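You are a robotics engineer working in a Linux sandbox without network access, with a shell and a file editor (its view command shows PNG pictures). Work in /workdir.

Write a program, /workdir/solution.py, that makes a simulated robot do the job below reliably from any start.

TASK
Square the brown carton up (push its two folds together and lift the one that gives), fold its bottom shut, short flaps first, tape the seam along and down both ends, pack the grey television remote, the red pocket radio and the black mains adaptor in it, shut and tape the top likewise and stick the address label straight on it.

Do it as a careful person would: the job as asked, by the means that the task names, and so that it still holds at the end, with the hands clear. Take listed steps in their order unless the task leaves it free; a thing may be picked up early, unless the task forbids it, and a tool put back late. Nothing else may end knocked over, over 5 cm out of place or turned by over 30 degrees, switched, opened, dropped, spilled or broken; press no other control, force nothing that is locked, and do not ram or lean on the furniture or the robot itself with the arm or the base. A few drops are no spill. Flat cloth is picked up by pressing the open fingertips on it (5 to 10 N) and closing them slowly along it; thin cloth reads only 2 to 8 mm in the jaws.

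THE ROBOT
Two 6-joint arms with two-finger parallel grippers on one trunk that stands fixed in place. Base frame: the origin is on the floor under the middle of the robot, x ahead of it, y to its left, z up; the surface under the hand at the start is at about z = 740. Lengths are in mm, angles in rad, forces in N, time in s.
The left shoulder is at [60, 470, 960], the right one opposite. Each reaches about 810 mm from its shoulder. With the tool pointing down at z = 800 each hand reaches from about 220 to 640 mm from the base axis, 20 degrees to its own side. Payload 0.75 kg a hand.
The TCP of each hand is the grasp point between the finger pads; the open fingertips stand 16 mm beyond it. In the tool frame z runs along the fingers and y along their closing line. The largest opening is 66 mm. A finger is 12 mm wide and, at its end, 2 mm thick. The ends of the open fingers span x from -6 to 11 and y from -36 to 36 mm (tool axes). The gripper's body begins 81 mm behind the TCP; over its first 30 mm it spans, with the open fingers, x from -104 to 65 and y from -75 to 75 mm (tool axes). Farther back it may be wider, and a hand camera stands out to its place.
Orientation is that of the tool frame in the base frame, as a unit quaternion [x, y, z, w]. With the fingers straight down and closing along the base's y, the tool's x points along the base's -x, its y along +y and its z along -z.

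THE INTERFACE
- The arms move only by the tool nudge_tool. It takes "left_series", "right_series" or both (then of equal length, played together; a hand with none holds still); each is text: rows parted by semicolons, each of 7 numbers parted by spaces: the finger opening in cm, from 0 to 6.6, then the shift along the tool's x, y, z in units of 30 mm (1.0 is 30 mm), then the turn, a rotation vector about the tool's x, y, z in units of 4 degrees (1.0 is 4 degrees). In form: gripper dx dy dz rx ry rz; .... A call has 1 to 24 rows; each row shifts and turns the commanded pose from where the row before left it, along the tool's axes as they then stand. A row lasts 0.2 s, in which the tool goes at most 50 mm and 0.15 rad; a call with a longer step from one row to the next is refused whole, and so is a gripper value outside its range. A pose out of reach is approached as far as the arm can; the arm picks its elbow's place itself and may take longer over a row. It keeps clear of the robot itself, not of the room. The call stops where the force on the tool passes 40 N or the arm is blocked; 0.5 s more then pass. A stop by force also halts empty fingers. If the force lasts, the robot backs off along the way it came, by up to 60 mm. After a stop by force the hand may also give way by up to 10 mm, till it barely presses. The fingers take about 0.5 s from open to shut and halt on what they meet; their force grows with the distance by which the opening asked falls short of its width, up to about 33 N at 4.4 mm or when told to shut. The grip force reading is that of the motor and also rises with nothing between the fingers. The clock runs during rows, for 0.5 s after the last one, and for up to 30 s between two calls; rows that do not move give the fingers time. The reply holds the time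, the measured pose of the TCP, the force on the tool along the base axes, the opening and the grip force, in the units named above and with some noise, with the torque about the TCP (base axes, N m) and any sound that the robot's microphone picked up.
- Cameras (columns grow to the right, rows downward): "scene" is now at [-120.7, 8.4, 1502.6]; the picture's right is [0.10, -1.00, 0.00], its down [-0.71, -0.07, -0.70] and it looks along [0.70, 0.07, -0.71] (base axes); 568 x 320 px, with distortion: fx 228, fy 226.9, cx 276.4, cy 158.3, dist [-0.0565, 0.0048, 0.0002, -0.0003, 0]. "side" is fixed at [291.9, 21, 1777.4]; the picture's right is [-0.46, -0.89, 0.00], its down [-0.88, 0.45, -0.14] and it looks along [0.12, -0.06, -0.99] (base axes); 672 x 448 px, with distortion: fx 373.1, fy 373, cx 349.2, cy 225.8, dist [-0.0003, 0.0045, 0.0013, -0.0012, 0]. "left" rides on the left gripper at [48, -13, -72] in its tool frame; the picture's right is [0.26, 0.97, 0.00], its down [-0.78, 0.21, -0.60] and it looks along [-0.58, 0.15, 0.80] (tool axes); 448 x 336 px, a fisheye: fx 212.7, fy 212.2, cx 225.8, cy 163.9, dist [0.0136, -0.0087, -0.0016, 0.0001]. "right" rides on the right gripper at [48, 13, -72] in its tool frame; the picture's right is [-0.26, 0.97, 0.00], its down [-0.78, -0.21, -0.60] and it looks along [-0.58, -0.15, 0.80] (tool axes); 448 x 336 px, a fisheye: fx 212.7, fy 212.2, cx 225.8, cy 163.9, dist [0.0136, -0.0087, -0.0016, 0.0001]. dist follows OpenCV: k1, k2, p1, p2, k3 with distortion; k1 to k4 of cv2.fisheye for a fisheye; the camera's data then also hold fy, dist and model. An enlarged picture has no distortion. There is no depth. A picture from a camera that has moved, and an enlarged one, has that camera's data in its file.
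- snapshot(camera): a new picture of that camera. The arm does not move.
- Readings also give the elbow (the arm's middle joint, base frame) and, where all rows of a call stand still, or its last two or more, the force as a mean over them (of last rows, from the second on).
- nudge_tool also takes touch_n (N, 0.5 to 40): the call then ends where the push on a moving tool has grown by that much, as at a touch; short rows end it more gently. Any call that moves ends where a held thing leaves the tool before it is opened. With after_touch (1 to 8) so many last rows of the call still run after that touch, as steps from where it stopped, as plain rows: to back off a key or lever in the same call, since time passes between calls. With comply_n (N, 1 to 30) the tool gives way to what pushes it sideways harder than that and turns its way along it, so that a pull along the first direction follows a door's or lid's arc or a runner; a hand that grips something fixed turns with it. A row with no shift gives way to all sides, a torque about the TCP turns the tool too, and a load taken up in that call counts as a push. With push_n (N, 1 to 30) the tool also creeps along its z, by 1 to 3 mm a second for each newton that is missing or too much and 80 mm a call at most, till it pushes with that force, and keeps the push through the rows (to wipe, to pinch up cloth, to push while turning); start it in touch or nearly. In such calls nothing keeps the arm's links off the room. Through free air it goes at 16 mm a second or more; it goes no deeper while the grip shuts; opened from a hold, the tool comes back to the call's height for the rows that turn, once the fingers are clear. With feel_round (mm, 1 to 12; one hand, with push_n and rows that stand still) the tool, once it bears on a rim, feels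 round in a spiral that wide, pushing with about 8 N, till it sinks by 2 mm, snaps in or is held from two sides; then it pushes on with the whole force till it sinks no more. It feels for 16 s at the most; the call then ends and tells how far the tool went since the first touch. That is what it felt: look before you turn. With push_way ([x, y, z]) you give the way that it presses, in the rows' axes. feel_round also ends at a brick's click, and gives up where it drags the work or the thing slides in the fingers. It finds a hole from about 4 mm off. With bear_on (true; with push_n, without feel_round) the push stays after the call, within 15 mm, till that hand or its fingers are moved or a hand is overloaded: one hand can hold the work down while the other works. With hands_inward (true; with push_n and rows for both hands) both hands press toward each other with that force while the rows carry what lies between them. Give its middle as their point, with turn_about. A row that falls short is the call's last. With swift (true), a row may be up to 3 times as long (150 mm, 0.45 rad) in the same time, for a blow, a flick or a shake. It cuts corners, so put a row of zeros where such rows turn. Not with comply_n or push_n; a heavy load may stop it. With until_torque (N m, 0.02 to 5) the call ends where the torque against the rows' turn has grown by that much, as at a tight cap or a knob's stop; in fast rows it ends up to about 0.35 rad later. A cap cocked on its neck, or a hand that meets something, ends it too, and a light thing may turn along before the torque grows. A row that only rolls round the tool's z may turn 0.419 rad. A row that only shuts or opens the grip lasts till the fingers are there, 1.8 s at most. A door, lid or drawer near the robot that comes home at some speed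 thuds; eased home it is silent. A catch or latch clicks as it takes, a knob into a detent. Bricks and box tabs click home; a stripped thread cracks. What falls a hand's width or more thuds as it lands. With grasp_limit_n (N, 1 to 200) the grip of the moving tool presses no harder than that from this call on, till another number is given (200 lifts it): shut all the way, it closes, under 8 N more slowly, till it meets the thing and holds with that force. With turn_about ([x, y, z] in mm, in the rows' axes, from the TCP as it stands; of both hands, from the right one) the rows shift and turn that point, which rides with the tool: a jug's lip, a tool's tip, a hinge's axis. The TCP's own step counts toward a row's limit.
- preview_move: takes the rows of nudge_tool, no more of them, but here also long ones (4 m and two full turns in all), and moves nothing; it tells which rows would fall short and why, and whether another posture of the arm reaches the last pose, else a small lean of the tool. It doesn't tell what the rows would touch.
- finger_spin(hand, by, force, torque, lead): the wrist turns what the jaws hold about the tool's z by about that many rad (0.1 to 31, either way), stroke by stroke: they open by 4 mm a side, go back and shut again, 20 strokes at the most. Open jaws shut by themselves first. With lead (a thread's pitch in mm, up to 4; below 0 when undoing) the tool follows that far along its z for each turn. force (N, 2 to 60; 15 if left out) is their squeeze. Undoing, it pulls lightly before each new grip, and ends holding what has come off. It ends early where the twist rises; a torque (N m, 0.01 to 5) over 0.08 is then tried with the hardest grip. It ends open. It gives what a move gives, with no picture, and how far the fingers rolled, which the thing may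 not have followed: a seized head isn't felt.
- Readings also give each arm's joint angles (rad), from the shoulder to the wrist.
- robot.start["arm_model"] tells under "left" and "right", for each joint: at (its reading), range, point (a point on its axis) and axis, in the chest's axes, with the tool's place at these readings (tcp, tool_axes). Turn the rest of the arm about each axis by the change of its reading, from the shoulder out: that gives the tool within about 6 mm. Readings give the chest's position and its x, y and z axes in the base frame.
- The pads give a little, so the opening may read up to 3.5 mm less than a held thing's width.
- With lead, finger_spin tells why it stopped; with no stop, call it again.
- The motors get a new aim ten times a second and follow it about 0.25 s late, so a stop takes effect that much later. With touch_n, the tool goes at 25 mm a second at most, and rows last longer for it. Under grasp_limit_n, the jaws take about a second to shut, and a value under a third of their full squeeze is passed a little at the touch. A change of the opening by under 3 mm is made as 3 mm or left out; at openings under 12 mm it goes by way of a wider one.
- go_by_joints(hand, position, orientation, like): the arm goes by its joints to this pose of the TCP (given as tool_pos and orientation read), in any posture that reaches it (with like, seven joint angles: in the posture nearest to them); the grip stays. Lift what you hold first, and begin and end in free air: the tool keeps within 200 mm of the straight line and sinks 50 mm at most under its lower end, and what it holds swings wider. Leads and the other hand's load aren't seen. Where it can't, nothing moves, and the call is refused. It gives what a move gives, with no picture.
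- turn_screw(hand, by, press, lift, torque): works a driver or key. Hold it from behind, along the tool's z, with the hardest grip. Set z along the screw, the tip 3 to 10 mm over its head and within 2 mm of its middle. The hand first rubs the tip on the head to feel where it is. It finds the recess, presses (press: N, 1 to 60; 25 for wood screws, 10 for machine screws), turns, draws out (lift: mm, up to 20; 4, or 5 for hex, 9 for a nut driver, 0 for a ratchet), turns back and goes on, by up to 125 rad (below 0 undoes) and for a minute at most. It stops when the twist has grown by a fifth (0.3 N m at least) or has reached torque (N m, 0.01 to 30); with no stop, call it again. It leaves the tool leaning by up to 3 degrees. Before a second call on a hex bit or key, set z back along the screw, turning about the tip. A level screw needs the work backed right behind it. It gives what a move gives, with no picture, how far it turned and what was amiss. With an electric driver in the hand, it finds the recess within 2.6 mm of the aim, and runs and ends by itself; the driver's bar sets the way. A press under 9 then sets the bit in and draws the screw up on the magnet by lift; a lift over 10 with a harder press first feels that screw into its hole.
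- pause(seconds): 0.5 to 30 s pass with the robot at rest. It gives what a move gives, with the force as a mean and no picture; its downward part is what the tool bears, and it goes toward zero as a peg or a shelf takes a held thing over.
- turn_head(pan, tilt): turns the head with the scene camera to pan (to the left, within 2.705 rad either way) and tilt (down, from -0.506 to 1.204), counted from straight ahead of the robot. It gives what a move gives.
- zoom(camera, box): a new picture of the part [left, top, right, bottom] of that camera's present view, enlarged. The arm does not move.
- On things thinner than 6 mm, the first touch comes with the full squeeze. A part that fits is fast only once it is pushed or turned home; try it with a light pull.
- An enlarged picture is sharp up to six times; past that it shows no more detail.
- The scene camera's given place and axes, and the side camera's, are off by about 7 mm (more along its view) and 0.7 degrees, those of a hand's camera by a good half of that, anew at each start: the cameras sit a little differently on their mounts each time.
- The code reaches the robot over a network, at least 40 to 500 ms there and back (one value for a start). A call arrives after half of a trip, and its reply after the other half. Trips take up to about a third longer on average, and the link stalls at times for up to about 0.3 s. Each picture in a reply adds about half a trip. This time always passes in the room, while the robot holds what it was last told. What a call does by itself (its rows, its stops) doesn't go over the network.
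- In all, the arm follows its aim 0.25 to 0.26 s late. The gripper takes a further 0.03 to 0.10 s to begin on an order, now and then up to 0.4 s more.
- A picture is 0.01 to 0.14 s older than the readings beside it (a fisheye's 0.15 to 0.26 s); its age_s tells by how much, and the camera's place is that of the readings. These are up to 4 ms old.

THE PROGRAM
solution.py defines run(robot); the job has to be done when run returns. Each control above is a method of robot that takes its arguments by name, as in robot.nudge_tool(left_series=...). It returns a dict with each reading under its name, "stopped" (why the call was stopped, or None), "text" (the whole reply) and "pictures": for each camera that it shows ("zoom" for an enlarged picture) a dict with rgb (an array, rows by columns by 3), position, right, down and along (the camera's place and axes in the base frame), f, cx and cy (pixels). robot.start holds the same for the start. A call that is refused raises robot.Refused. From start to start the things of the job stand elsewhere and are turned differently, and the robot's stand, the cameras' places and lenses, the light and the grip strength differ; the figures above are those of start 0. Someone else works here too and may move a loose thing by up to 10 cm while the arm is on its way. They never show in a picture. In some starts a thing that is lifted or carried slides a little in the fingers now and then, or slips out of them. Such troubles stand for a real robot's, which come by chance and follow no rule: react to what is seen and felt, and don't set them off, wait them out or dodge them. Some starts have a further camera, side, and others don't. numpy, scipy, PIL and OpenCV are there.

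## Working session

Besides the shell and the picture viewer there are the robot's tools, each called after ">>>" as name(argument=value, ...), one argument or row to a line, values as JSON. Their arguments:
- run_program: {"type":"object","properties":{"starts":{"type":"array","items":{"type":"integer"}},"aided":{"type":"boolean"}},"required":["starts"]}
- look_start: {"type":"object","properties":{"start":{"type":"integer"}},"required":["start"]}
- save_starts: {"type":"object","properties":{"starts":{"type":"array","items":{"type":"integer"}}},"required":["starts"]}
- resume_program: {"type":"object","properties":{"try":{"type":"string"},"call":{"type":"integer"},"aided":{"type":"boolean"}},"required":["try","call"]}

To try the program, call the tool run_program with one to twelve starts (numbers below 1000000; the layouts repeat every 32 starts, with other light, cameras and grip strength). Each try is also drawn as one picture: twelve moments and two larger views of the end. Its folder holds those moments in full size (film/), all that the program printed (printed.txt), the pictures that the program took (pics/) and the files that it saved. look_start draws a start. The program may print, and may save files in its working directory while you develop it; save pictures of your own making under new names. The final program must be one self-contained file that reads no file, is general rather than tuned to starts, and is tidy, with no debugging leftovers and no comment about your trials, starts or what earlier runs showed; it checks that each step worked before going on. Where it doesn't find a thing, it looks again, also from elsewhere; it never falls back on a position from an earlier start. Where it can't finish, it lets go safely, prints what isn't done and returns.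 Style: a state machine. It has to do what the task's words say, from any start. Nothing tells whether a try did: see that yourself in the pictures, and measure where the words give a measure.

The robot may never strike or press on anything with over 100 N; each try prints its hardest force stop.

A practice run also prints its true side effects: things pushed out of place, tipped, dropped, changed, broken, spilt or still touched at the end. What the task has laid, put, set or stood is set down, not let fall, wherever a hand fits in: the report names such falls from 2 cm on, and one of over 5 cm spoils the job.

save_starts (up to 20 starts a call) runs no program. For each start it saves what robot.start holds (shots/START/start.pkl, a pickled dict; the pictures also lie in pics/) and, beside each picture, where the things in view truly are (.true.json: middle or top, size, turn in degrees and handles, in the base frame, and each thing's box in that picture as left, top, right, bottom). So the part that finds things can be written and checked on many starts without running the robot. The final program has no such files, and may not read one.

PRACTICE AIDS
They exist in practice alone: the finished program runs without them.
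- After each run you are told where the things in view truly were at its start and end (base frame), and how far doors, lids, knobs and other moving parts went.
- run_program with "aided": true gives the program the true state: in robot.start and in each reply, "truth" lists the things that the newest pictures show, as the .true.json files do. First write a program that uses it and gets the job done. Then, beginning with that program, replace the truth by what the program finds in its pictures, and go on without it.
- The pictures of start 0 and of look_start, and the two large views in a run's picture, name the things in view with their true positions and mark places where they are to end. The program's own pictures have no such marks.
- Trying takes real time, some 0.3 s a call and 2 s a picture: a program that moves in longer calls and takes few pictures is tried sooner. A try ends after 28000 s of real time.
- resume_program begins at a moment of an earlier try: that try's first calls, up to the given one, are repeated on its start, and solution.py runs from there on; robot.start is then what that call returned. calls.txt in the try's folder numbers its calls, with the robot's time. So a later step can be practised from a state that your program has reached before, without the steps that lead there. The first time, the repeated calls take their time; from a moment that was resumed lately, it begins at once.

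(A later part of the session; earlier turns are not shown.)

```bash
cd /workdir && cat src/a_base.py
```

```text
"""Squares, folds, tapes, packs, closes and labels a carton with two arms. Lengths in mm, base frame."""
import itertools

import cv2
import numpy as np
from scipy.spatial.transform import Rotation

# ---------------------------------------------------------------- geometry

DEG = np.pi / 180
X, Y, Z = np.eye(3)
TABLE = 740.0
HANDS = ('left', 'right')


class Trouble(Exception):
    """A step did not work out."""


def require(fact, complaint):
    if not fact:
        raise Trouble(complaint)


def unit(v):
    return np.asarray(v, float) / np.linalg.norm(v)


def sind(a):
    return np.sin(a * DEG)


def cosd(a):
    return np.cos(a * DEG)


def rot(axis, degrees):
    return Rotation.from_rotvec(unit(axis) * degrees * DEG).as_matrix()


def heading(degrees):
    return np.array([cosd(degrees), sind(degrees), 0.0])


def azimuth(v):
    return np.arctan2(v[1], v[0]) / DEG


def wrap(a, period=360):
    return (a + period / 2) % period - period / 2


def at_height(p, z):
    return np.array([p[0], p[1], z], float)


def frame(z, y):
    """Tool axes with the fingers along z, closing as nearly as possible along y."""
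    z = unit(z)
    y = unit(y - z * (y @ z))
    return np.stack([np.cross(y, z), y, z], 1)


def leaning(towards, tilt, closing):
    """Tool axes with the fingers down, their tips leading by tilt degrees in a level direction."""
    return frame(-Z * cosd(tilt) + towards * sind(tilt), closing)


def by_tip(tip, axes):
    """The tool pose that puts the fingertips' end at a point."""
    return tip - 16 * axes[:, 2], axes


# ---------------------------------------------------------------- kinematics

UPPER, FORE, TOOL, BEND = 305.9, 300.0, 200.0, 0.1974
LIMITS = np.array([[-3.05, 3.05], [-1.81, 1.22], [0.035, 3.10], [-3.05, 3.05], [-1.83, 2.19], [-3.05, 3.05]])
SHOULDER = {'left': np.array([60.0, 470, 960]), 'right': np.array([60.0, -470, 960])}
SENSE = {'left': np.array([-1.0, 1, 1, -1, 1, -1]), 'right': np.ones(6)}
STIFFNESS = np.array([250.0, 250, 300, 150, 150, 150])
FLANGE = np.array([[0.0, 0, 1], [0, 1, 0], [-1, 0, 0]])
PARK = {'left': np.array([0.25, -0.3, 1.85, 0, 1.55, 0.25]), 'right': np.array([-0.25, -0.3, 1.85, 0, 1.55, -0.25])}


def rx(a):
    c, s = np.cos(a), np.sin(a)
    return np.array([[1, 0, 0], [0, c, -s], [0, s, c]])


def ry(a):
    c, s = np.cos(a), np.sin(a)
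    return np.array([[c, 0, s], [0, 1, 0], [-s, 0, c]])


def rz(a):
    c, s = np.cos(a), np.sin(a)
    return np.array([[c, -s, 0], [s, c, 0], [0, 0, 1]])


def links(hand, q):
    """Elbow, wrist, tool point and tool axes at these joint angles."""
    q = q * SENSE[hand]
    waist = rz(q[0])
    elbow = SHOULDER[hand] + waist @ ry(q[1] + BEND) @ Z * UPPER
    fore = waist @ ry(q[1] + q[2] - np.pi / 2)
    wrist = elbow + fore @ X * FORE
    axes = fore @ rx(q[3]) @ ry(q[4]) @ rx(q[5]) @ FLANGE
    return elbow, wrist, wrist + axes[:, 2] * TOOL, axes


def forward(hand, q):
    return links(hand, q)[2:]


def postures(hand, p, axes, spare=2.0):
    """All joint angles that reach a tool pose with some stretch to spare."""
    w = p - axes[:, 2] * TOOL - SHOULDER[hand]
    d = np.linalg.norm(w)
    if not 40 < d < UPPER + FORE - spare:
        return []
    q0 = np.arctan2(w[1], w[0])
    q1 = np.arctan2(np.hypot(w[0], w[1]), w[2]) - np.arccos((UPPER**2 + d * d - FORE**2) / (2 * UPPER * d)) - BEND
    q2 = np.pi - np.arccos((UPPER**2 + FORE**2 - d * d) / (2 * UPPER * FORE)) + BEND
    m = (rz(q0) @ ry(q1 + q2 - np.pi / 2)).T @ axes @ FLANGE.T
    found = [np.array([q0, q1, q2, np.arctan2(s * m[1, 0], -s * m[2, 0]), s * np.arccos(np.clip(m[0, 0], -1, 1)),
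                       np.arctan2(s * m[0, 1], s * m[0, 2])]) * SENSE[hand] for s in (1, -1)]
    return [q for q in found if np.all(q > LIMITS[:, 0]) and np.all(q < LIMITS[:, 1])]


def solve(hand, p, axes, near=None):
    found = postures(hand, p, axes)
    if not found:
        raise Trouble('the %s hand does not reach %s' % (hand, np.round(p)))
    return min(found, key=lambda q: abs(q[3]) - 0.8 * np.sign(q[4]) if near is None else abs(q - near).sum())


def straight(hand, q, goals, speed=150, spin=40):
    """Joint angles, one set a row, along straight lines through the goal poses."""
    p, axes = forward(hand, q)
    path = []
    for goal, goal_axes in goals:
        turn = Rotation.from_matrix(axes.T @ goal_axes).as_rotvec()
        rows = max(1, int(np.ceil(5 * max(np.linalg.norm(goal - p) / speed, np.linalg.norm(turn) / DEG / spin) - 1e-6)))
        for k in np.arange(1, rows + 1) / rows:
            step = solve(hand, p + (goal - p) * k, axes @ Rotation.from_rotvec(turn * k).as_matrix(), q)
            if abs(step - q).max() > 1.3:
                raise Trouble('the %s wrist cannot follow to %s' % (hand, np.round(goal)))
            q = step
            path.append(q)
        p, axes = goal, goal_axes
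    return path


def swing(start, end):
    rows = max(2, int(np.ceil((abs(end - start) / [0.09, 0.09, 0.11, 0.15, 0.13, 0.15]).max())))
    return [start + (end - start) * k / rows for k in range(1, rows + 1)]


def lead(hand, q, way):
    """How far the motors' aim must be ahead of joints that turn this way, against friction and the arm's weight."""
    elbow, wrist, p = [(v - SHOULDER[hand])[:2] / 1000 for v in links(hand, q)[:3]]
    load = (0.5 * elbow + 0.9 * wrist + 0.6 * p) @ unit(wrist)
    friction = np.array([3.0, 10 + 9 * load, 8.0, 4.5, 4.0, 4.0])
    return (friction * way + [0, -5.6 - 22.3 * load, -3.7, 0, 0, 0]) / 1000


def tip_of(pose):
    return pose[0] + 16 * pose[1][:, 2]


# ---------------------------------------------------------------- arms

class Arms:
    """Moves the arms in true coordinates, given the joints' offsets.

    aim is where a hand is meant to be and sent is what its motors were told. The two differ by the offsets, by the
    lead against friction and by a bias, which makes up for the error that is left or presses on something.
    """

    def __init__(self, robot):
        self.robot = robot
        self.reply = robot.start
        self.offset = {h: np.zeros(6) for h in HANDS}
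        self.opening = dict.fromkeys(HANDS, 66.0)
        self.sent, self.aim, self.way, self.bias = {}, {}, {}, {}
        self.adrift = set(HANDS)
        self.sounds = ''
        for h in HANDS:
            self.halted(h)

    def halted(self, hand):
        """After a stop the motors aim at where the hand is."""
        self.sent[hand], self.aim[hand] = self.read(hand), self.joints(hand)
        self.way[hand], self.bias[hand] = np.zeros(6), np.zeros(6)

    def call(self, control, **arguments):
        try:
            reply = getattr(self.robot, control)(**arguments)
        except self.robot.Refused as refusal:
            raise Trouble('%s was refused: %s' % (control, refusal))
        if 'left_tool_pos' in reply:
            self.reply = reply
        self.sounds += ''.join(line for line in reply['text'].splitlines() if line.startswith('heard'))
        return reply

    def heard(self, sound):
        """Whether this was heard since the last time of asking."""
        sounds, self.sounds = self.sounds, ''
        return sound in sounds

    def read(self, hand):
        return np.delete(np.array(self.reply[hand + '_joint angles'], float), 2)

    def joints(self, hand):
        return self.read(hand) + self.offset[hand]

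    def pose(self, hand):
        return forward(hand, self.joints(hand))

    def tip(self, hand):
        return tip_of(self.pose(hand))

    def target(self, hand):
        return forward(hand, self.aim[hand])

    def width(self, hand):
        return self.reply[hand + '_width']

    def play(self, paths, grips=None, steady=False, bias=None):
        """Runs joint paths together. The bias fades to the given one, or to none, unless steady."""
        rows = max(map(len, paths.values()))
        told = {}
        for h, path in paths.items():
            final = self.bias[h] if steady else (bias or {}).get(h, np.zeros(6))
            told[h] = [self.sent[h]]
            for i in range(rows):
                q = path[min(i, len(path) - 1)]
                self.way[h] = np.clip(self.way[h] + (q - self.aim[h]) / 0.004, -1, 1)
                self.aim[h] = q
                fade = min(1, (i + 1) / min(rows, 3))
                told[h].append(q - self.offset[h] + lead(h, q, self.way[h]) + self.bias[h] + (final - self.bias[h]) * fade)
            self.bias[h] = final
        self.opening.update(grips or {})
        steps = []
        for i in range(rows):
            parts = 1
            for h, q in told.items():
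                (p0, a0), (p1, a1) = forward(h, q[i]), forward(h, q[i + 1])
                parts = max(parts, int(np.ceil(max(np.linalg.norm(p1 - p0) / 47, abs(q[i + 1] - q[i]).max() / 0.2,
                                                   Rotation.from_matrix(a0.T @ a1).magnitude() / 0.145))))
            steps += [{h: q[i] + (q[i + 1] - q[i]) * k / parts for h, q in told.items()} for k in range(1, parts + 1)]
        for first in range(0, len(steps), 24):
            batch = steps[first:first + 24]
            series = {h + '_series': self.series(h, [step[h] for step in batch]) for h in paths}
            if self.call('nudge_tool', **series)['stopped']:
                for h in HANDS:
                    self.halted(h)
                self.adrift.update(HANDS)
                raise Trouble('the arm was stopped')
            self.sent.update(batch[-1])

    def series(self, hand, path):
        p, axes = forward(hand, self.sent[hand])
        rows = []
        for q in path:
            p1, axes1 = forward(hand, q)
            step = np.r_[axes.T @ (p1 - p) / 30, Rotation.from_matrix(axes.T @ axes1).as_rotvec() / DEG / 4]
            rows.append('%.2f ' % (self.opening[hand] / 10) + ' '.join('%.5f' % v for v in step))
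            p, axes = p1, axes1
        return ';'.join(rows)

    def move(self, goals, grips=None, speed=150, spin=35, **options):
        """Straight lines through {hand: poses}. Lists of equal length keep in step."""
        legs = {h: [] for h in goals}
        for i in range(max(map(len, goals.values()))):
            leg = {h: straight(h, legs[h][-1] if legs[h] else self.aim[h], [g[min(i, len(g) - 1)]], speed, spin)
                   for h, g in goals.items()}
            rows = max(map(len, leg.values()))
            for h, path in leg.items():
                known = np.array([legs[h][-1] if legs[h] else self.aim[h]] + path)
                when = np.arange(1, rows + 1) / rows * len(path)
                legs[h] += list(np.stack([np.interp(when, np.arange(len(known)), column) for column in known.T], 1))
        self.play(legs, grips, **options)

    def go(self, hand, *goals, grip=None, **options):
        self.move({hand: goals}, None if grip is None else {hand: grip}, **options)

    def shift(self, hand, by, **options):
        p, axes = self.target(hand)
        self.go(hand, (p + by, axes), **options)

    def fly(self, goals, grips=None):
        """Joint moves through free air to {hand: pose}."""
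        self.play({h: swing(self.aim[h], solve(h, *pose)) for h, pose in goals.items()}, grips)

    def creep(self, goals, grips=None, speed=60):
        """Goes from where the hands really are through {hand: poses}, so that the error so far is made up for."""
        for h in goals:
            self.aim[h] = self.joints(h)
            self.bias[h] = self.sent[h] - self.read(h) - lead(h, self.aim[h], self.way[h])
        self.move(goals, grips, speed=speed, steady=True)

    def settle(self, *hands, within=2.0, tries=2):
        wanted = {h: self.target(h) for h in hands}
        for _ in range(tries):
            off = {h: [pose] for h, pose in wanted.items() if np.linalg.norm(self.pose(h)[0] - pose[0]) > within}
            if off:
                self.creep(off)

    def press(self, forces):
        """Leans on what the fingertips touch with about {hand: force in N}, for as long as the moves are steady."""
        bias = {}
        for h, force in forces.items():
            q = self.aim[h] = self.joints(h)
            torque = np.array([(tip_of(forward(h, q + step)) - self.tip(h)) @ force for step in np.eye(6) / 1000])
            self.way[h] = np.clip(self.way[h] + torque, -1, 1)
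            bias[h] = torque / STIFFNESS
        self.play({h: [self.aim[h]] * 3 for h in forces}, bias=bias)

    def grip(self, hand, opening, rows=3):
        self.play({hand: [self.aim[hand]] * rows}, {hand: opening}, steady=True)

    def park(self, *hands):
        """Swings open hands out of the way. The first time, a move to a given pose makes the motors' aim known."""
        hands = hands or HANDS
        self.play({h: swing(self.aim[h], PARK[h]) for h in hands}, dict.fromkeys(hands, 66))
        for h in self.adrift.intersection(hands):
            sent = PARK[h] - self.offset[h]
            p, axes = forward(h, sent)
            self.call('go_by_joints', hand=h, position=p.tolist(), orientation=Rotation.from_matrix(axes).as_quat().tolist(),
                      like=np.insert(sent, 2, 0).tolist())
            self.halted(h)
            self.sent[h], self.aim[h] = sent, PARK[h]
            self.adrift.remove(h)
```

```bash
cd /workdir && cat src/b_things.py && cat src/e_job.py
```

```text
# ---------------------------------------------------------------- the things of the job

HALF_LONG, HALF_WIDE = 113.5, 78.5
CARD, WALL, FLAP = 3.5, 92.0, 75.5
ITEMS = {'remote': (150, 44, 20), 'radio': (105, 56, 28), 'adaptor': (76, 46, 30)}
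# In the carton: across, turn, height over the floor, the hand's lean. Only the flat remote lies under the short flaps.
STOWED = {'remote': (36, 0, 0, 15), 'adaptor': (-26, 0, 0, -12), 'radio': (-11, -90, 30, 0)}
GRIP = (0, 0, 9)
GUN_GRIP = np.array([-200.0, 34, -7])
GUN_TO_TOOL = np.diag([-1.0, 1, -1]) @ rot(Y, 22)
GUN_MASS, GUN_WEIGHT = np.array([80.0, 15, 0]), 3.8
ROLLER = 12.0


class Place:
    """A level frame: its origin, u along the thing and away from the robot, v to the left."""

    def __init__(self, origin, yaw):
        self.origin = np.array(origin, float)
        self.yaw = yaw
        self.u, self.v = heading(yaw), heading(yaw + 90)

    def at(self, along=0.0, across=0.0, up=0.0):
        return self.origin + along * self.u + across * self.v + up * Z

    def local(self, p):
        return (p - self.origin) @ np.array([self.u, self.v, Z]).T

    def grid(self, alongs, acrosses, up=0.0):
        return np.array([self.at(along, across, up) for along in alongs for across in acrosses])

    def distance(self, points, length, width):
        """From the nearest of the points to a rectangle about the origin, seen from above."""
        return np.linalg.norm(np.maximum(0, abs(self.local(points)[:, :2]) - [length / 2, width / 2]), axis=1).min()


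def holding_gun(roller, axes):
    """The tool pose for a pose of the gun, whose axes run to its nose, to its roll and along its roller."""
    return roller + axes @ GUN_GRIP, axes @ GUN_TO_TOOL


def gun_axes(travel, lean):
    """The gun nose down, with the nose leading by lean degrees along the way that it travels."""
    nose, roll = travel * sind(lean) - Z * cosd(lean), -travel * cosd(lean) - Z * sind(lean)
    return np.stack([nose, roll, np.cross(nose, roll)], 1)


# ---------------------------------------------------------------- the job

class Job:
    """The state machine. Each state is a method that does one step, checks it and names the next state."""

    def __init__(self, robot):
        self.arms = Arms(robot)
        self.eyes = Eyes(self.arms)
        self.state = 'survey'
        self.upright = False
        self.packed = []
        self.feeder = self.site = self.box = self.gun = None

    def rim(self):
        """The height of the upper long flaps' hinges."""
        return TABLE + WALL + (CARD if self.upright else FLAP)

    def find_box(self):
        self.box = self.eyes.box(self.rim())
        return self.box

    def survey(self):
        self.eyes.calibrate()
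        self.arms.park()
        feeder = self.eyes.feeder()
        self.feeder = feeder
        self.site = self.free_site(-175)
        return 'square'

    def free_site(self, leftmost):
        """Where the carton is to stand: before the label feeder and clear of the things that go into it."""
        outlines = [self.eyes.item(name).grid((-size[0] / 2, size[0] / 2), (-size[1] / 2,)) for name, size in ITEMS.items()]
        site = Place([max(self.feeder.origin[0] - 280, 350 if self.upright else 0), leftmost, TABLE], -10)
        room = site.local(np.concatenate(outlines))[:, 1].min() - HALF_WIDE - 22
        return Place(site.origin + min(0, room) * Y, site.yaw)

    def square(self):
        """The left hand backs one fold. The right pushes the other, lifts it and leads it over, past upright."""
        arms, flat = self.arms, self.eyes.flat()
        pusher = leaning(flat.v, 11, flat.v)

        def left(across, up, tilt):
            return by_tip(flat.at(0, 110 + across, up), leaning(-flat.v, tilt, -flat.u))

        def right(across, up):
            return by_tip(flat.at(0, across - 260, up), pusher)

        def arc(angle, up=0):
            return right((160.5 if angle < 70 else 163.5) - 140 * cosd(angle), 140.5 * sind(angle) + up)

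        arms.fly({'left': left(12, 60, 14), 'right': right(-2, 60)}, {'left': 40, 'right': 21})
        arms.move({'left': [left(12, 12, 14)], 'right': [right(-2, 14)]}, speed=80)
        arms.creep({'left': [left(12, -2, 14)], 'right': [right(-2, 1)]})
        arms.go('right', right(22, 1), right(30, 9), right(30, 31), right(32, 41), speed=40, steady=True)
        rise = ((25, 20, 0), (40, 28, 1), (55, 34, 3), (68, 38, 8), (78, 42, 16), (88, 46, 24), (96, 48, 28))
        arms.move({'right': [arc(angle) for angle, _, _ in rise],
                   'left': [left(12 - 0.15 * up, 2 + up, tilt) for _, tilt, up in rise]}, speed=70)
        arms.go('right', arc(96, -5))
        arms.go('left', left(82, 80, 48), left(150, 180, 35))
        arms.go('right', *[arc(angle) for angle in (100, 110, 120, 130)], speed=70)
        arms.call('pause', seconds=7)
        arms.go('right', *[arc(angle, 8) for angle in (120, 110, 100, 90, 80)], speed=60)
        arms.shift('right', 100 * Z - 10 * flat.v)
        arms.park()
        return 'stand'

    def stand(self):
        """Takes the lying tube by its upper bottom flap and stands it on its top flaps."""
        arms, tube = self.arms, self.eyes.tube()
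        pivot, goal = tube.at(121), self.site.at(0, HALF_WIDE)

        def pose(part, tip, back=0):
            axes = rot(Z, tube.yaw + (self.site.yaw - 90 - tube.yaw) * part) @ rot(Y, tip)
            p = pivot + (goal - pivot) * min(1, 1.5 * part) + axes @ [-211 - back, 0, 155.3]
            return p, axes @ frame(rot(Y, 15 - tip / 6) @ X, -Z)

        def raised(pose, by):
            return pose[0] + by * Z, pose[1]

        arms.fly({'right': raised(pose(0, 0, 70), 120)}, {'right': 50})
        arms.go('right', pose(0, 0, 70))
        arms.creep({'right': [pose(0, 0)]}, speed=90)
        arms.grip('right', 0)
        arms.go('right', *[raised(pose(*step), 8) for step in ((0, 15), (0.15, 30), (0.4, 45), (0.65, 58), (0.85, 68), (1, 76))])
        arms.go('right', pose(1, 83))
        arms.creep({'right': [pose(1, 90)]})
        arms.grip('right', 40)
        arms.shift('right', 90 * Z)
        arms.park('right')
        return 'fold_short'

    def fold_short(self):
        for end in (-1, 1):
            self.crease_short(self.find_box(), end)
            self.arms.park('right')
        return 'fold_long'

    def crease_short(self, box, end):
        """Turns a short flap in by pinching it, lays it flat and then overbends it, so that it stays down."""
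        arms, out = self.arms, end * box.u
        lean = 0.12 if end > 0 else 0
        hinge = box.at(110 * end, 8 + 70 * lean, -4.5)

        def axes(tilt):
            return frame(out * sind(tilt) - Z * cosd(tilt) + lean * box.v, -box.u)

        def on_flap(angle, radius, tilt, opening, up=0):
            face = hinge + radius * (Z * cosd(angle) - out * sind(angle)) + CARD * (out * cosd(angle) + Z * sind(angle))
            return by_tip(face - opening / 2 * (out * cosd(tilt) + Z * sind(tilt)) + up * Z, axes(tilt))

        def over(inward, up):
            return by_tip(hinge - inward * out + up * Z, axes(0))

        def creep(*poses, grip=None):
            arms.creep({'right': poses}, None if grip is None else {'right': grip})

        arms.fly({'right': over(0, 100)}, {'right': 50})
        creep(over(-2, 52))
        arms.grip('right', 0)
        creep(*[on_flap(angle, 52, angle, CARD, -1) for angle in (8, 16, 25)])
        creep(*[on_flap(angle, 52, angle, CARD, -2) for angle in (33, 41, 50)])
        creep(on_flap(53, 52, 42, 24, -2), grip=24)
        creep(on_flap(60, 52, 30, 45, -2), grip=45)
        creep(on_flap(70, 50, 0, 45))
        creep(on_flap(85, 48, 0, 45), on_flap(105, 46, 0, 45))
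        arms.go('right', over(60, 30), over(45, 80), over(10, 80), grip=52)
        arms.go('right', over(10, 10), speed=90)
        creep(over(12, -23))
        arms.go('right', over(8, -23), grip=21, steady=True)
        arms.call('pause', seconds=18)
        arms.grip('right', 44)
        arms.go('right', over(14, 100))

    def beside_flap(self, box, hand, angle, off=0.0, radius=55):
        """The pose with a fingertip on the outer face of a long flap, or off it."""
        side = 1 if hand == 'left' else -1
        tip = box.at(0, side * (75 - radius * sind(angle) + (9.5 + off) * cosd(angle)), radius * cosd(angle) + CARD * sind(angle))
        if hand == 'right':
            return by_tip(tip, leaning(box.v, 35, box.u))
        axes = self.holder(box)
        return by_tip(tip + 30 * axes[:, 1] - 20 * box.u, axes)

    @staticmethod
    def holder(box):
        """The left hand's axes for work on the carton's lid."""
        towards = heading(box.yaw - 55)
        return leaning(towards, 40, np.cross(Z, towards))

    def fold_long(self):
        """Both hands fold the long flaps at once. The left then holds them down, a finger on each."""
        arms, box = self.arms, self.find_box()

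        def both(*steps):
            return {h: [self.beside_flap(box, h, *step) for step in steps] for h in HANDS}

        first = -40 if self.upright else 0
        clear = {h: poses[0] for h, poses in both((first, 35)).items()}
        arms.fly({h: (p + 50 * Z, axes) for h, (p, axes) in clear.items()}, {'left': 60, 'right': 50})
        arms.move(both((first, 35), (first, 12)))
        for angle in range(first + 20, 81, 20):
            arms.creep(both((angle - 10,), (angle,)), speed=70)
        arms.creep({'left': [self.beside_flap(box, 'left', 82)], 'right': [self.beside_flap(box, 'right', 94)]})
        arms.creep({'left': [by_tip(box.at(-70, 0, 12), self.holder(box))]})
        arms.creep({'left': [by_tip(box.at(-70, 0, 5), self.holder(box))]})
        arms.press({'left': -14 * Z})
        arms.shift('right', 60 * Z - 40 * box.v)
        arms.park('right')
        return 'take_gun'

    def gun_way(self):
        """Tool poses from the gun lying in its place to the gun hanging nose down just over the table."""
        poses = []
        for part in np.linspace(0, 1, 13):
            axes = rot(Z, self.gun.yaw + (-95 - self.gun.yaw) * part) @ rot(Y, 90 * part)
            roller = self.gun.origin + (np.array([self.site.origin[0] + 55, -440, 0]) - self.gun.origin) * part
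            height = TABLE + 30 * cosd(90 * part) + ROLLER * sind(90 * part) + 25 * max(0, part - 0.6)
            poses.append(holding_gun(at_height(roller, height), axes))
        return poses

    def take_gun(self):
        arms = self.arms
        self.gun = self.eyes.gun()
        way = self.gun_way()
        p, axes = way[0]
        arms.fly({'right': (p + 90 * Z, axes)}, {'right': 66})
        arms.shift('right', -60 * Z)
        arms.creep({'right': [way[0]]})
        arms.grip('right', 0, rows=4)
        arms.go('right', *way[1:])
        arms.shift('right', 220 * Z)
        return 'tape'

    def roller(self):
        p, axes = self.arms.pose('right')
        return p - axes @ GUN_TO_TOOL.T @ GUN_GRIP

    def bearing(self, normal):
        """The force with which a surface bears the roller, from the torque on the wrist less the gun's weight."""
        p, axes = self.arms.pose('right')
        weight = np.cross(axes @ GUN_TO_TOOL.T @ GUN_MASS, -GUN_WEIGHT * Z)
        torque = 1000 * np.array(self.arms.reply['right_wrist_torque']) - weight
        return torque @ axes[:, 2] / (np.cross(self.roller() - p, normal) @ axes[:, 2])

    def tape(self):
        """Rolls the tape up the far end, along the seam and down the near end, and cuts it there."""
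        arms, box = self.arms, self.find_box()
        lid = Place(box.at(up=CARD), box.yaw)

        def gun(along, up, lean):
            return holding_gun(lid.at(along, 0, up), gun_axes(-lid.u, lean))

        def roll(*steps):
            arms.go('right', *[gun(*step) for step in steps], speed=50, spin=25, steady=True)

        def where():
            return lid.local(self.roller())[::2]

        def bear(spot, lean, normal, way, force, most):
            """Rolls to a spot and pushes on along a way till the roller bears with that force. Gives the new spot."""
            roll((*spot, lean))
            for _ in range(4):
                step = min(10, most, 6 * (force - self.bearing(normal)))
                if step < 2:
                    break
                spot, most = spot + step * unit(way), most - step
                roll((*spot, lean))
            return spot

        out = HALF_LONG + ROLLER
        arms.go('right', gun(out + 28, 70, 15), gun(out + 22, -40, 15))
        arms.creep({'right': [gun(out + 10, -50, 15)]})
        far = bear((out - 22, -50), 15, lid.u, (-1, 0), 4, 18)[0]
        roll((far, -20, 15))
        top, landing = 6, where()[0] - 14
        for _ in range(12):
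            roll((far, top, 15))
            ahead = where()[0] - landing
            if ahead < 1.5:
                break
            if self.bearing(lid.u) > 1.2:
                top += 3.5
            else:
                far, top = far - min(ahead, 8), top + 1
        top = bear((far - 3, top - 20), 15, Z, (0, -1), 5, 12)[1]
        require(where()[1] > 0, 'the roller is not on the lid')
        top = bear((55, top), 15, Z, (0, -1), 5, 6)[1]
        roll((35, top, 12))
        axes = self.holder(box)
        arms.shift('left', 45 * Z)
        arms.go('left', by_tip(lid.at(25, 58, 45), axes), by_tip(lid.at(25, 58, 14), axes), grip=20)
        arms.creep({'left': [by_tip(lid.at(25, 58, 2), axes)]})
        arms.press({'left': -16 * Z})
        roll((-15, top, -15))
        top = bear((-55, top), -40, Z, (0, -1), 5, 10)[1]
        top = bear((-90, top), -48, Z, (0, -1), 5, 6)[1]
        for near in np.arange(2, -40, -6) - out:
            roll((near, top, -53))
            if self.bearing(Z) < 1.2:
                break
        roll((near - 5, top - 2, -56), (min(near - 2, -out - 4), -20, -58))
        require(where()[1] < -10, 'the roller has not come off the lid')
        spot = bear((14 - out, -12), -58, -lid.u, (1, 0.5), 4.2, 22)

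        def depth():
            """The gun gives in the jaws, so that the roller sits lower by as much as the wall holds it back."""
            along, up = where()
            return up - 1.3 * max(0, along + out)

        for _ in range(2):
            spot = spot + np.array([0, max(-45, -60 - depth())])
            roll((*spot, -58))
        pivot = np.array([-out, -60])
        arms.heard('snap')
        for tilt in (10, 18, 25, 32):
            turned = pivot + rz(-tilt * DEG)[:2, :2] @ (spot - pivot)
            roll((*turned, tilt - 58))
            if arms.heard('snap'):
                break
        roll((-out - 12, -55, tilt - 58))
        arms.shift('right', 110 * Z)
        arms.shift('left', 70 * Z)
        arms.park('left')
        return 'return_gun'

    def return_gun(self):
        arms = self.arms
        way = self.gun_way()[::-1]
        p, axes = way[0]
        arms.go('right', (p + (self.rim() + 50 - TABLE) * Z, axes))
        arms.go('right', (p + 15 * Z, axes))
        arms.creep({'right': way[:1]})
        arms.go('right', *way[1:], steady=True)
        arms.grip('right', 66, rows=4)
        arms.shift('right', 90 * Z)
        arms.park('right')
        return 'label' if self.upright else 'turn_over'

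    def turn_over(self):
        """The hands press the long walls between them. The left is the pivot, while the right rolls the carton over."""
        arms, box = self.arms, self.find_box()
        self.upright = True
        self.site = self.free_site(-195)

        def hands(off, *steps):
            poses = {h: [] for h in HANDS}
            for roll, clear in steps:
                part, tilt = roll / 180, 86 + roll / 18
                height = HALF_LONG * sind(roll) + max(106 * cosd(roll), -65 * cosd(roll)) + clear
                axis = Place(at_height(box.origin + (self.site.origin - box.origin) * part, TABLE + height),
                             box.yaw + (self.site.yaw - box.yaw) * part)
                rolled = rot(Z, axis.yaw) @ rot(Y, 15 - roll) @ leaning(Y, tilt, X)
                poses['left'].append(by_tip(axis.at(0, HALF_WIDE + off + 3, 4), leaning(-axis.v, 62, axis.u)))
                poses['right'].append(by_tip(axis.at(0, -HALF_WIDE - off), rolled))
            return poses

        def squeeze():
            return sum(side * (arms.pose(h)[0] - arms.target(h)[0]) @ box.v for h, side in zip(HANDS, (1, -1)))

        arms.fly({h: poses[0] for h, poses in hands(50, (0, 110)).items()}, {'left': 0, 'right': 64})
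        arms.move(hands(25, (0, 3)))
        arms.creep(hands(8, (0, 0)))
        off = -2
        for _ in range(4):
            arms.move(hands(off, (0, 0)), speed=30, steady=True)
            if squeeze() > 9:
                break
            off -= (11 - squeeze()) / 2
        arms.move(hands(off, (0, 25)), speed=80, steady=True)
        for rolls in np.arange(15, 181, 15).reshape(6, 2):
            arms.move(hands(off, *[(roll, 22) for roll in rolls]), speed=100, spin=30, steady=True)
        arms.move(hands(off, (180, -1)), speed=40, steady=True)
        arms.move(hands(22, (180, 4)), speed=60)
        arms.move(hands(45, (180, 130)))
        arms.park()
        return 'spread'

    def spread(self):
        """Bends the long flaps outward, which makes room for the hand."""
        arms, box = self.arms, self.find_box()

        def both(*steps):
            return {h: [self.beside_flap(box, h, angle * part, *rest) for angle, *rest in steps] for h, part in zip(HANDS, (0.72, 1))}

        inside = {h: poses[0] for h, poses in both((0, -38)).items()}
        arms.fly({h: (p + 60 * Z, axes) for h, (p, axes) in inside.items()}, {'left': 60, 'right': 50})
        arms.move(both((0, -38)))
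        arms.move(both((-15, -22), (-30, -22), (-45, -22, 50), (-60, -30, 45)), speed=60)
        arms.call('pause', seconds=2)
        arms.move({h: [(arms.target(h)[0] + 110 * Z, arms.target(h)[1])] for h in HANDS})
        arms.park()
        return 'pack'

    def way_to(self, hand, item, along, twist, tilt):
        """Tool poses down to a grip on a thing beside the carton, keeping off the edge of its open flap."""
        place = Place(item.at(along), item.yaw + twist)
        across = self.box.local(place.origin)[1]
        entry = place.origin + np.sign(across) * max(0, 188 - abs(across)) * self.box.v
        high = entry + (205 * Z - 50 * self.box.v if hand == 'right' else 140 * Z)
        tips = high, entry + 120 * Z, entry + 45 * Z, place.at(up=45), place.at(up=7)
        return [by_tip(tip, leaning(place.u, tilt, place.v)) for tip in tips]

    def pack(self):
        """The right hand stows what it can take, and the left passes it the rest. The radio goes in last, on top."""
        items = {name: self.eyes.item(name) for name in ITEMS if name not in self.packed}
        if not items:
            return 'fold_short'
        box = self.find_box()

        def clear(name, points):
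            return all(items[other].distance(points, *ITEMS[other][:2]) > 3 for other in items if other != name)

        def takes(hand, name, item, along, twist, tilt):
            fingers = Place(item.at(along), item.yaw + twist).grid((-10 - tilt / 2, 0, 10), (-40, -33, 33, 40))
            return clear(name, fingers) and all(postures(hand, *pose, spare=8) for pose in self.way_to(hand, item, along, twist, tilt))

        def relays(name):
            length, width, _ = ITEMS[name]
            for across, ahead in itertools.product((195, 210, 180, 165, 225, 240), (0, 20, 40, 60)):
                relay = Place(at_height(box.at(length / 2 - 115 + ahead, across), TABLE), 0)
                outline = relay.grid(np.linspace(-length, length, 16) / 2, (-width / 2 - 10, 0, width / 2 + 10))
                if clear(name, outline) and takes('right', name, relay, *GRIP):
                    yield relay

        due = sorted(items.keys() - {'radio'} or items, key=lambda name: items[name].origin[1] + 0.5 * items[name].origin[0])
        in_the_way = [name for name in items if name not in due and box.local(items[name].origin)[1] > 0]
        for names in due, in_the_way:
            for name in names:
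                if takes('right', name, items[name], *GRIP):
                    if name in due:
                        self.stow(name, items[name])
                    else:
                        self.shift_item('right', name, items[name], GRIP, Place(at_height(box.at(10, -205), TABLE), 0))
                    return 'pack'
            for off, name, twist, tilt in itertools.product((0, 0.1, -0.1, 0.2, -0.2, 0.3, -0.3), names, (0, -12, -24), (0, 10, 20, 30, 38)):
                grip = off * ITEMS[name][0], twist, tilt
                if (ITEMS[name][1] < 50 or not twist) and takes('left', name, items[name], *grip):
                    for relay in relays(name):
                        if takes('left', name, relay, grip[0], 0, tilt):
                            self.shift_item('left', name, items[name], grip, relay)
                            return 'pack'
        raise Trouble('there is no room to take the things')

    def pick(self, hand, name, item, grip):
        """Takes a thing across its width and lifts it. Gives the fingertips' height over its underside and the way back."""
        arms = self.arms
        way = self.way_to(hand, item, *grip)
        arms.fly({hand: way[0]}, {hand: 66})
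        arms.go(hand, way[1])
        seen = self.eyes.item(name, hand)
        require(np.linalg.norm(seen.origin - item.origin) < 15, 'the %s has been moved' % name)
        way = self.way_to(hand, seen, *grip)
        arms.go(hand, *way[2:4])
        arms.settle(hand, within=1.5)
        arms.creep({hand: way[4:]})
        height = arms.tip(hand)[2] - TABLE
        require(height < ITEMS[name][2] - 6, 'a finger is not down beside the %s' % name)
        arms.grip(hand, 0, rows=4)
        arms.go(hand, *way[3:1:-1])
        self.check_hold(hand, name)
        return height, way[1::-1]

    def check_hold(self, hand, name):
        require(abs(self.arms.width(hand) + 1.5 - ITEMS[name][1]) < 6, 'the %s is not in the jaws' % name)

    def shift_item(self, hand, name, item, grip, spot):
        arms = self.arms
        height, way_back = self.pick(hand, name, item, grip)
        way = self.way_to(hand, spot, grip[0], 0, grip[2])
        over_carton = way_back + way[:2] if hand == 'right' else []
        arms.go(hand, *over_carton, *way[2:4])
        self.check_hold(hand, name)
        arms.creep({hand: [by_tip(spot.at(grip[0], 0, height - 1), way[4][1])]})
        arms.grip(hand, 66)
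        arms.go(hand, *way[3::-1])
        arms.park(hand)

    def stow(self, name, item):
        arms = self.arms
        across, turn, bed, lean = STOWED[name]
        height, way_back = self.pick('right', name, item, GRIP)
        floor = Place(at_height(self.box.origin, TABLE + 2 * CARD), self.box.yaw)
        axes = rot(floor.u, lean) @ rot(Z, turn) @ leaning(floor.u, GRIP[2], floor.v)
        down = [by_tip(floor.at(0, across * part, up), axes) for part, up in ((0.6, 200), (0.8, 100), (1, 35 + bed))]
        arms.go('right', *way_back, down[0])
        self.check_hold('right', name)
        arms.go('right', *down[1:], speed=90)
        arms.creep({'right': [by_tip(floor.at(0, across, bed + height + abs(lean) / 3), axes)]}, speed=40)
        arms.grip('right', min(66, ITEMS[name][1] + 12))
        arms.go('right', *down[::-1])
        arms.park('right')
        self.packed.append(name)

    def label(self):
        return 'done'
```

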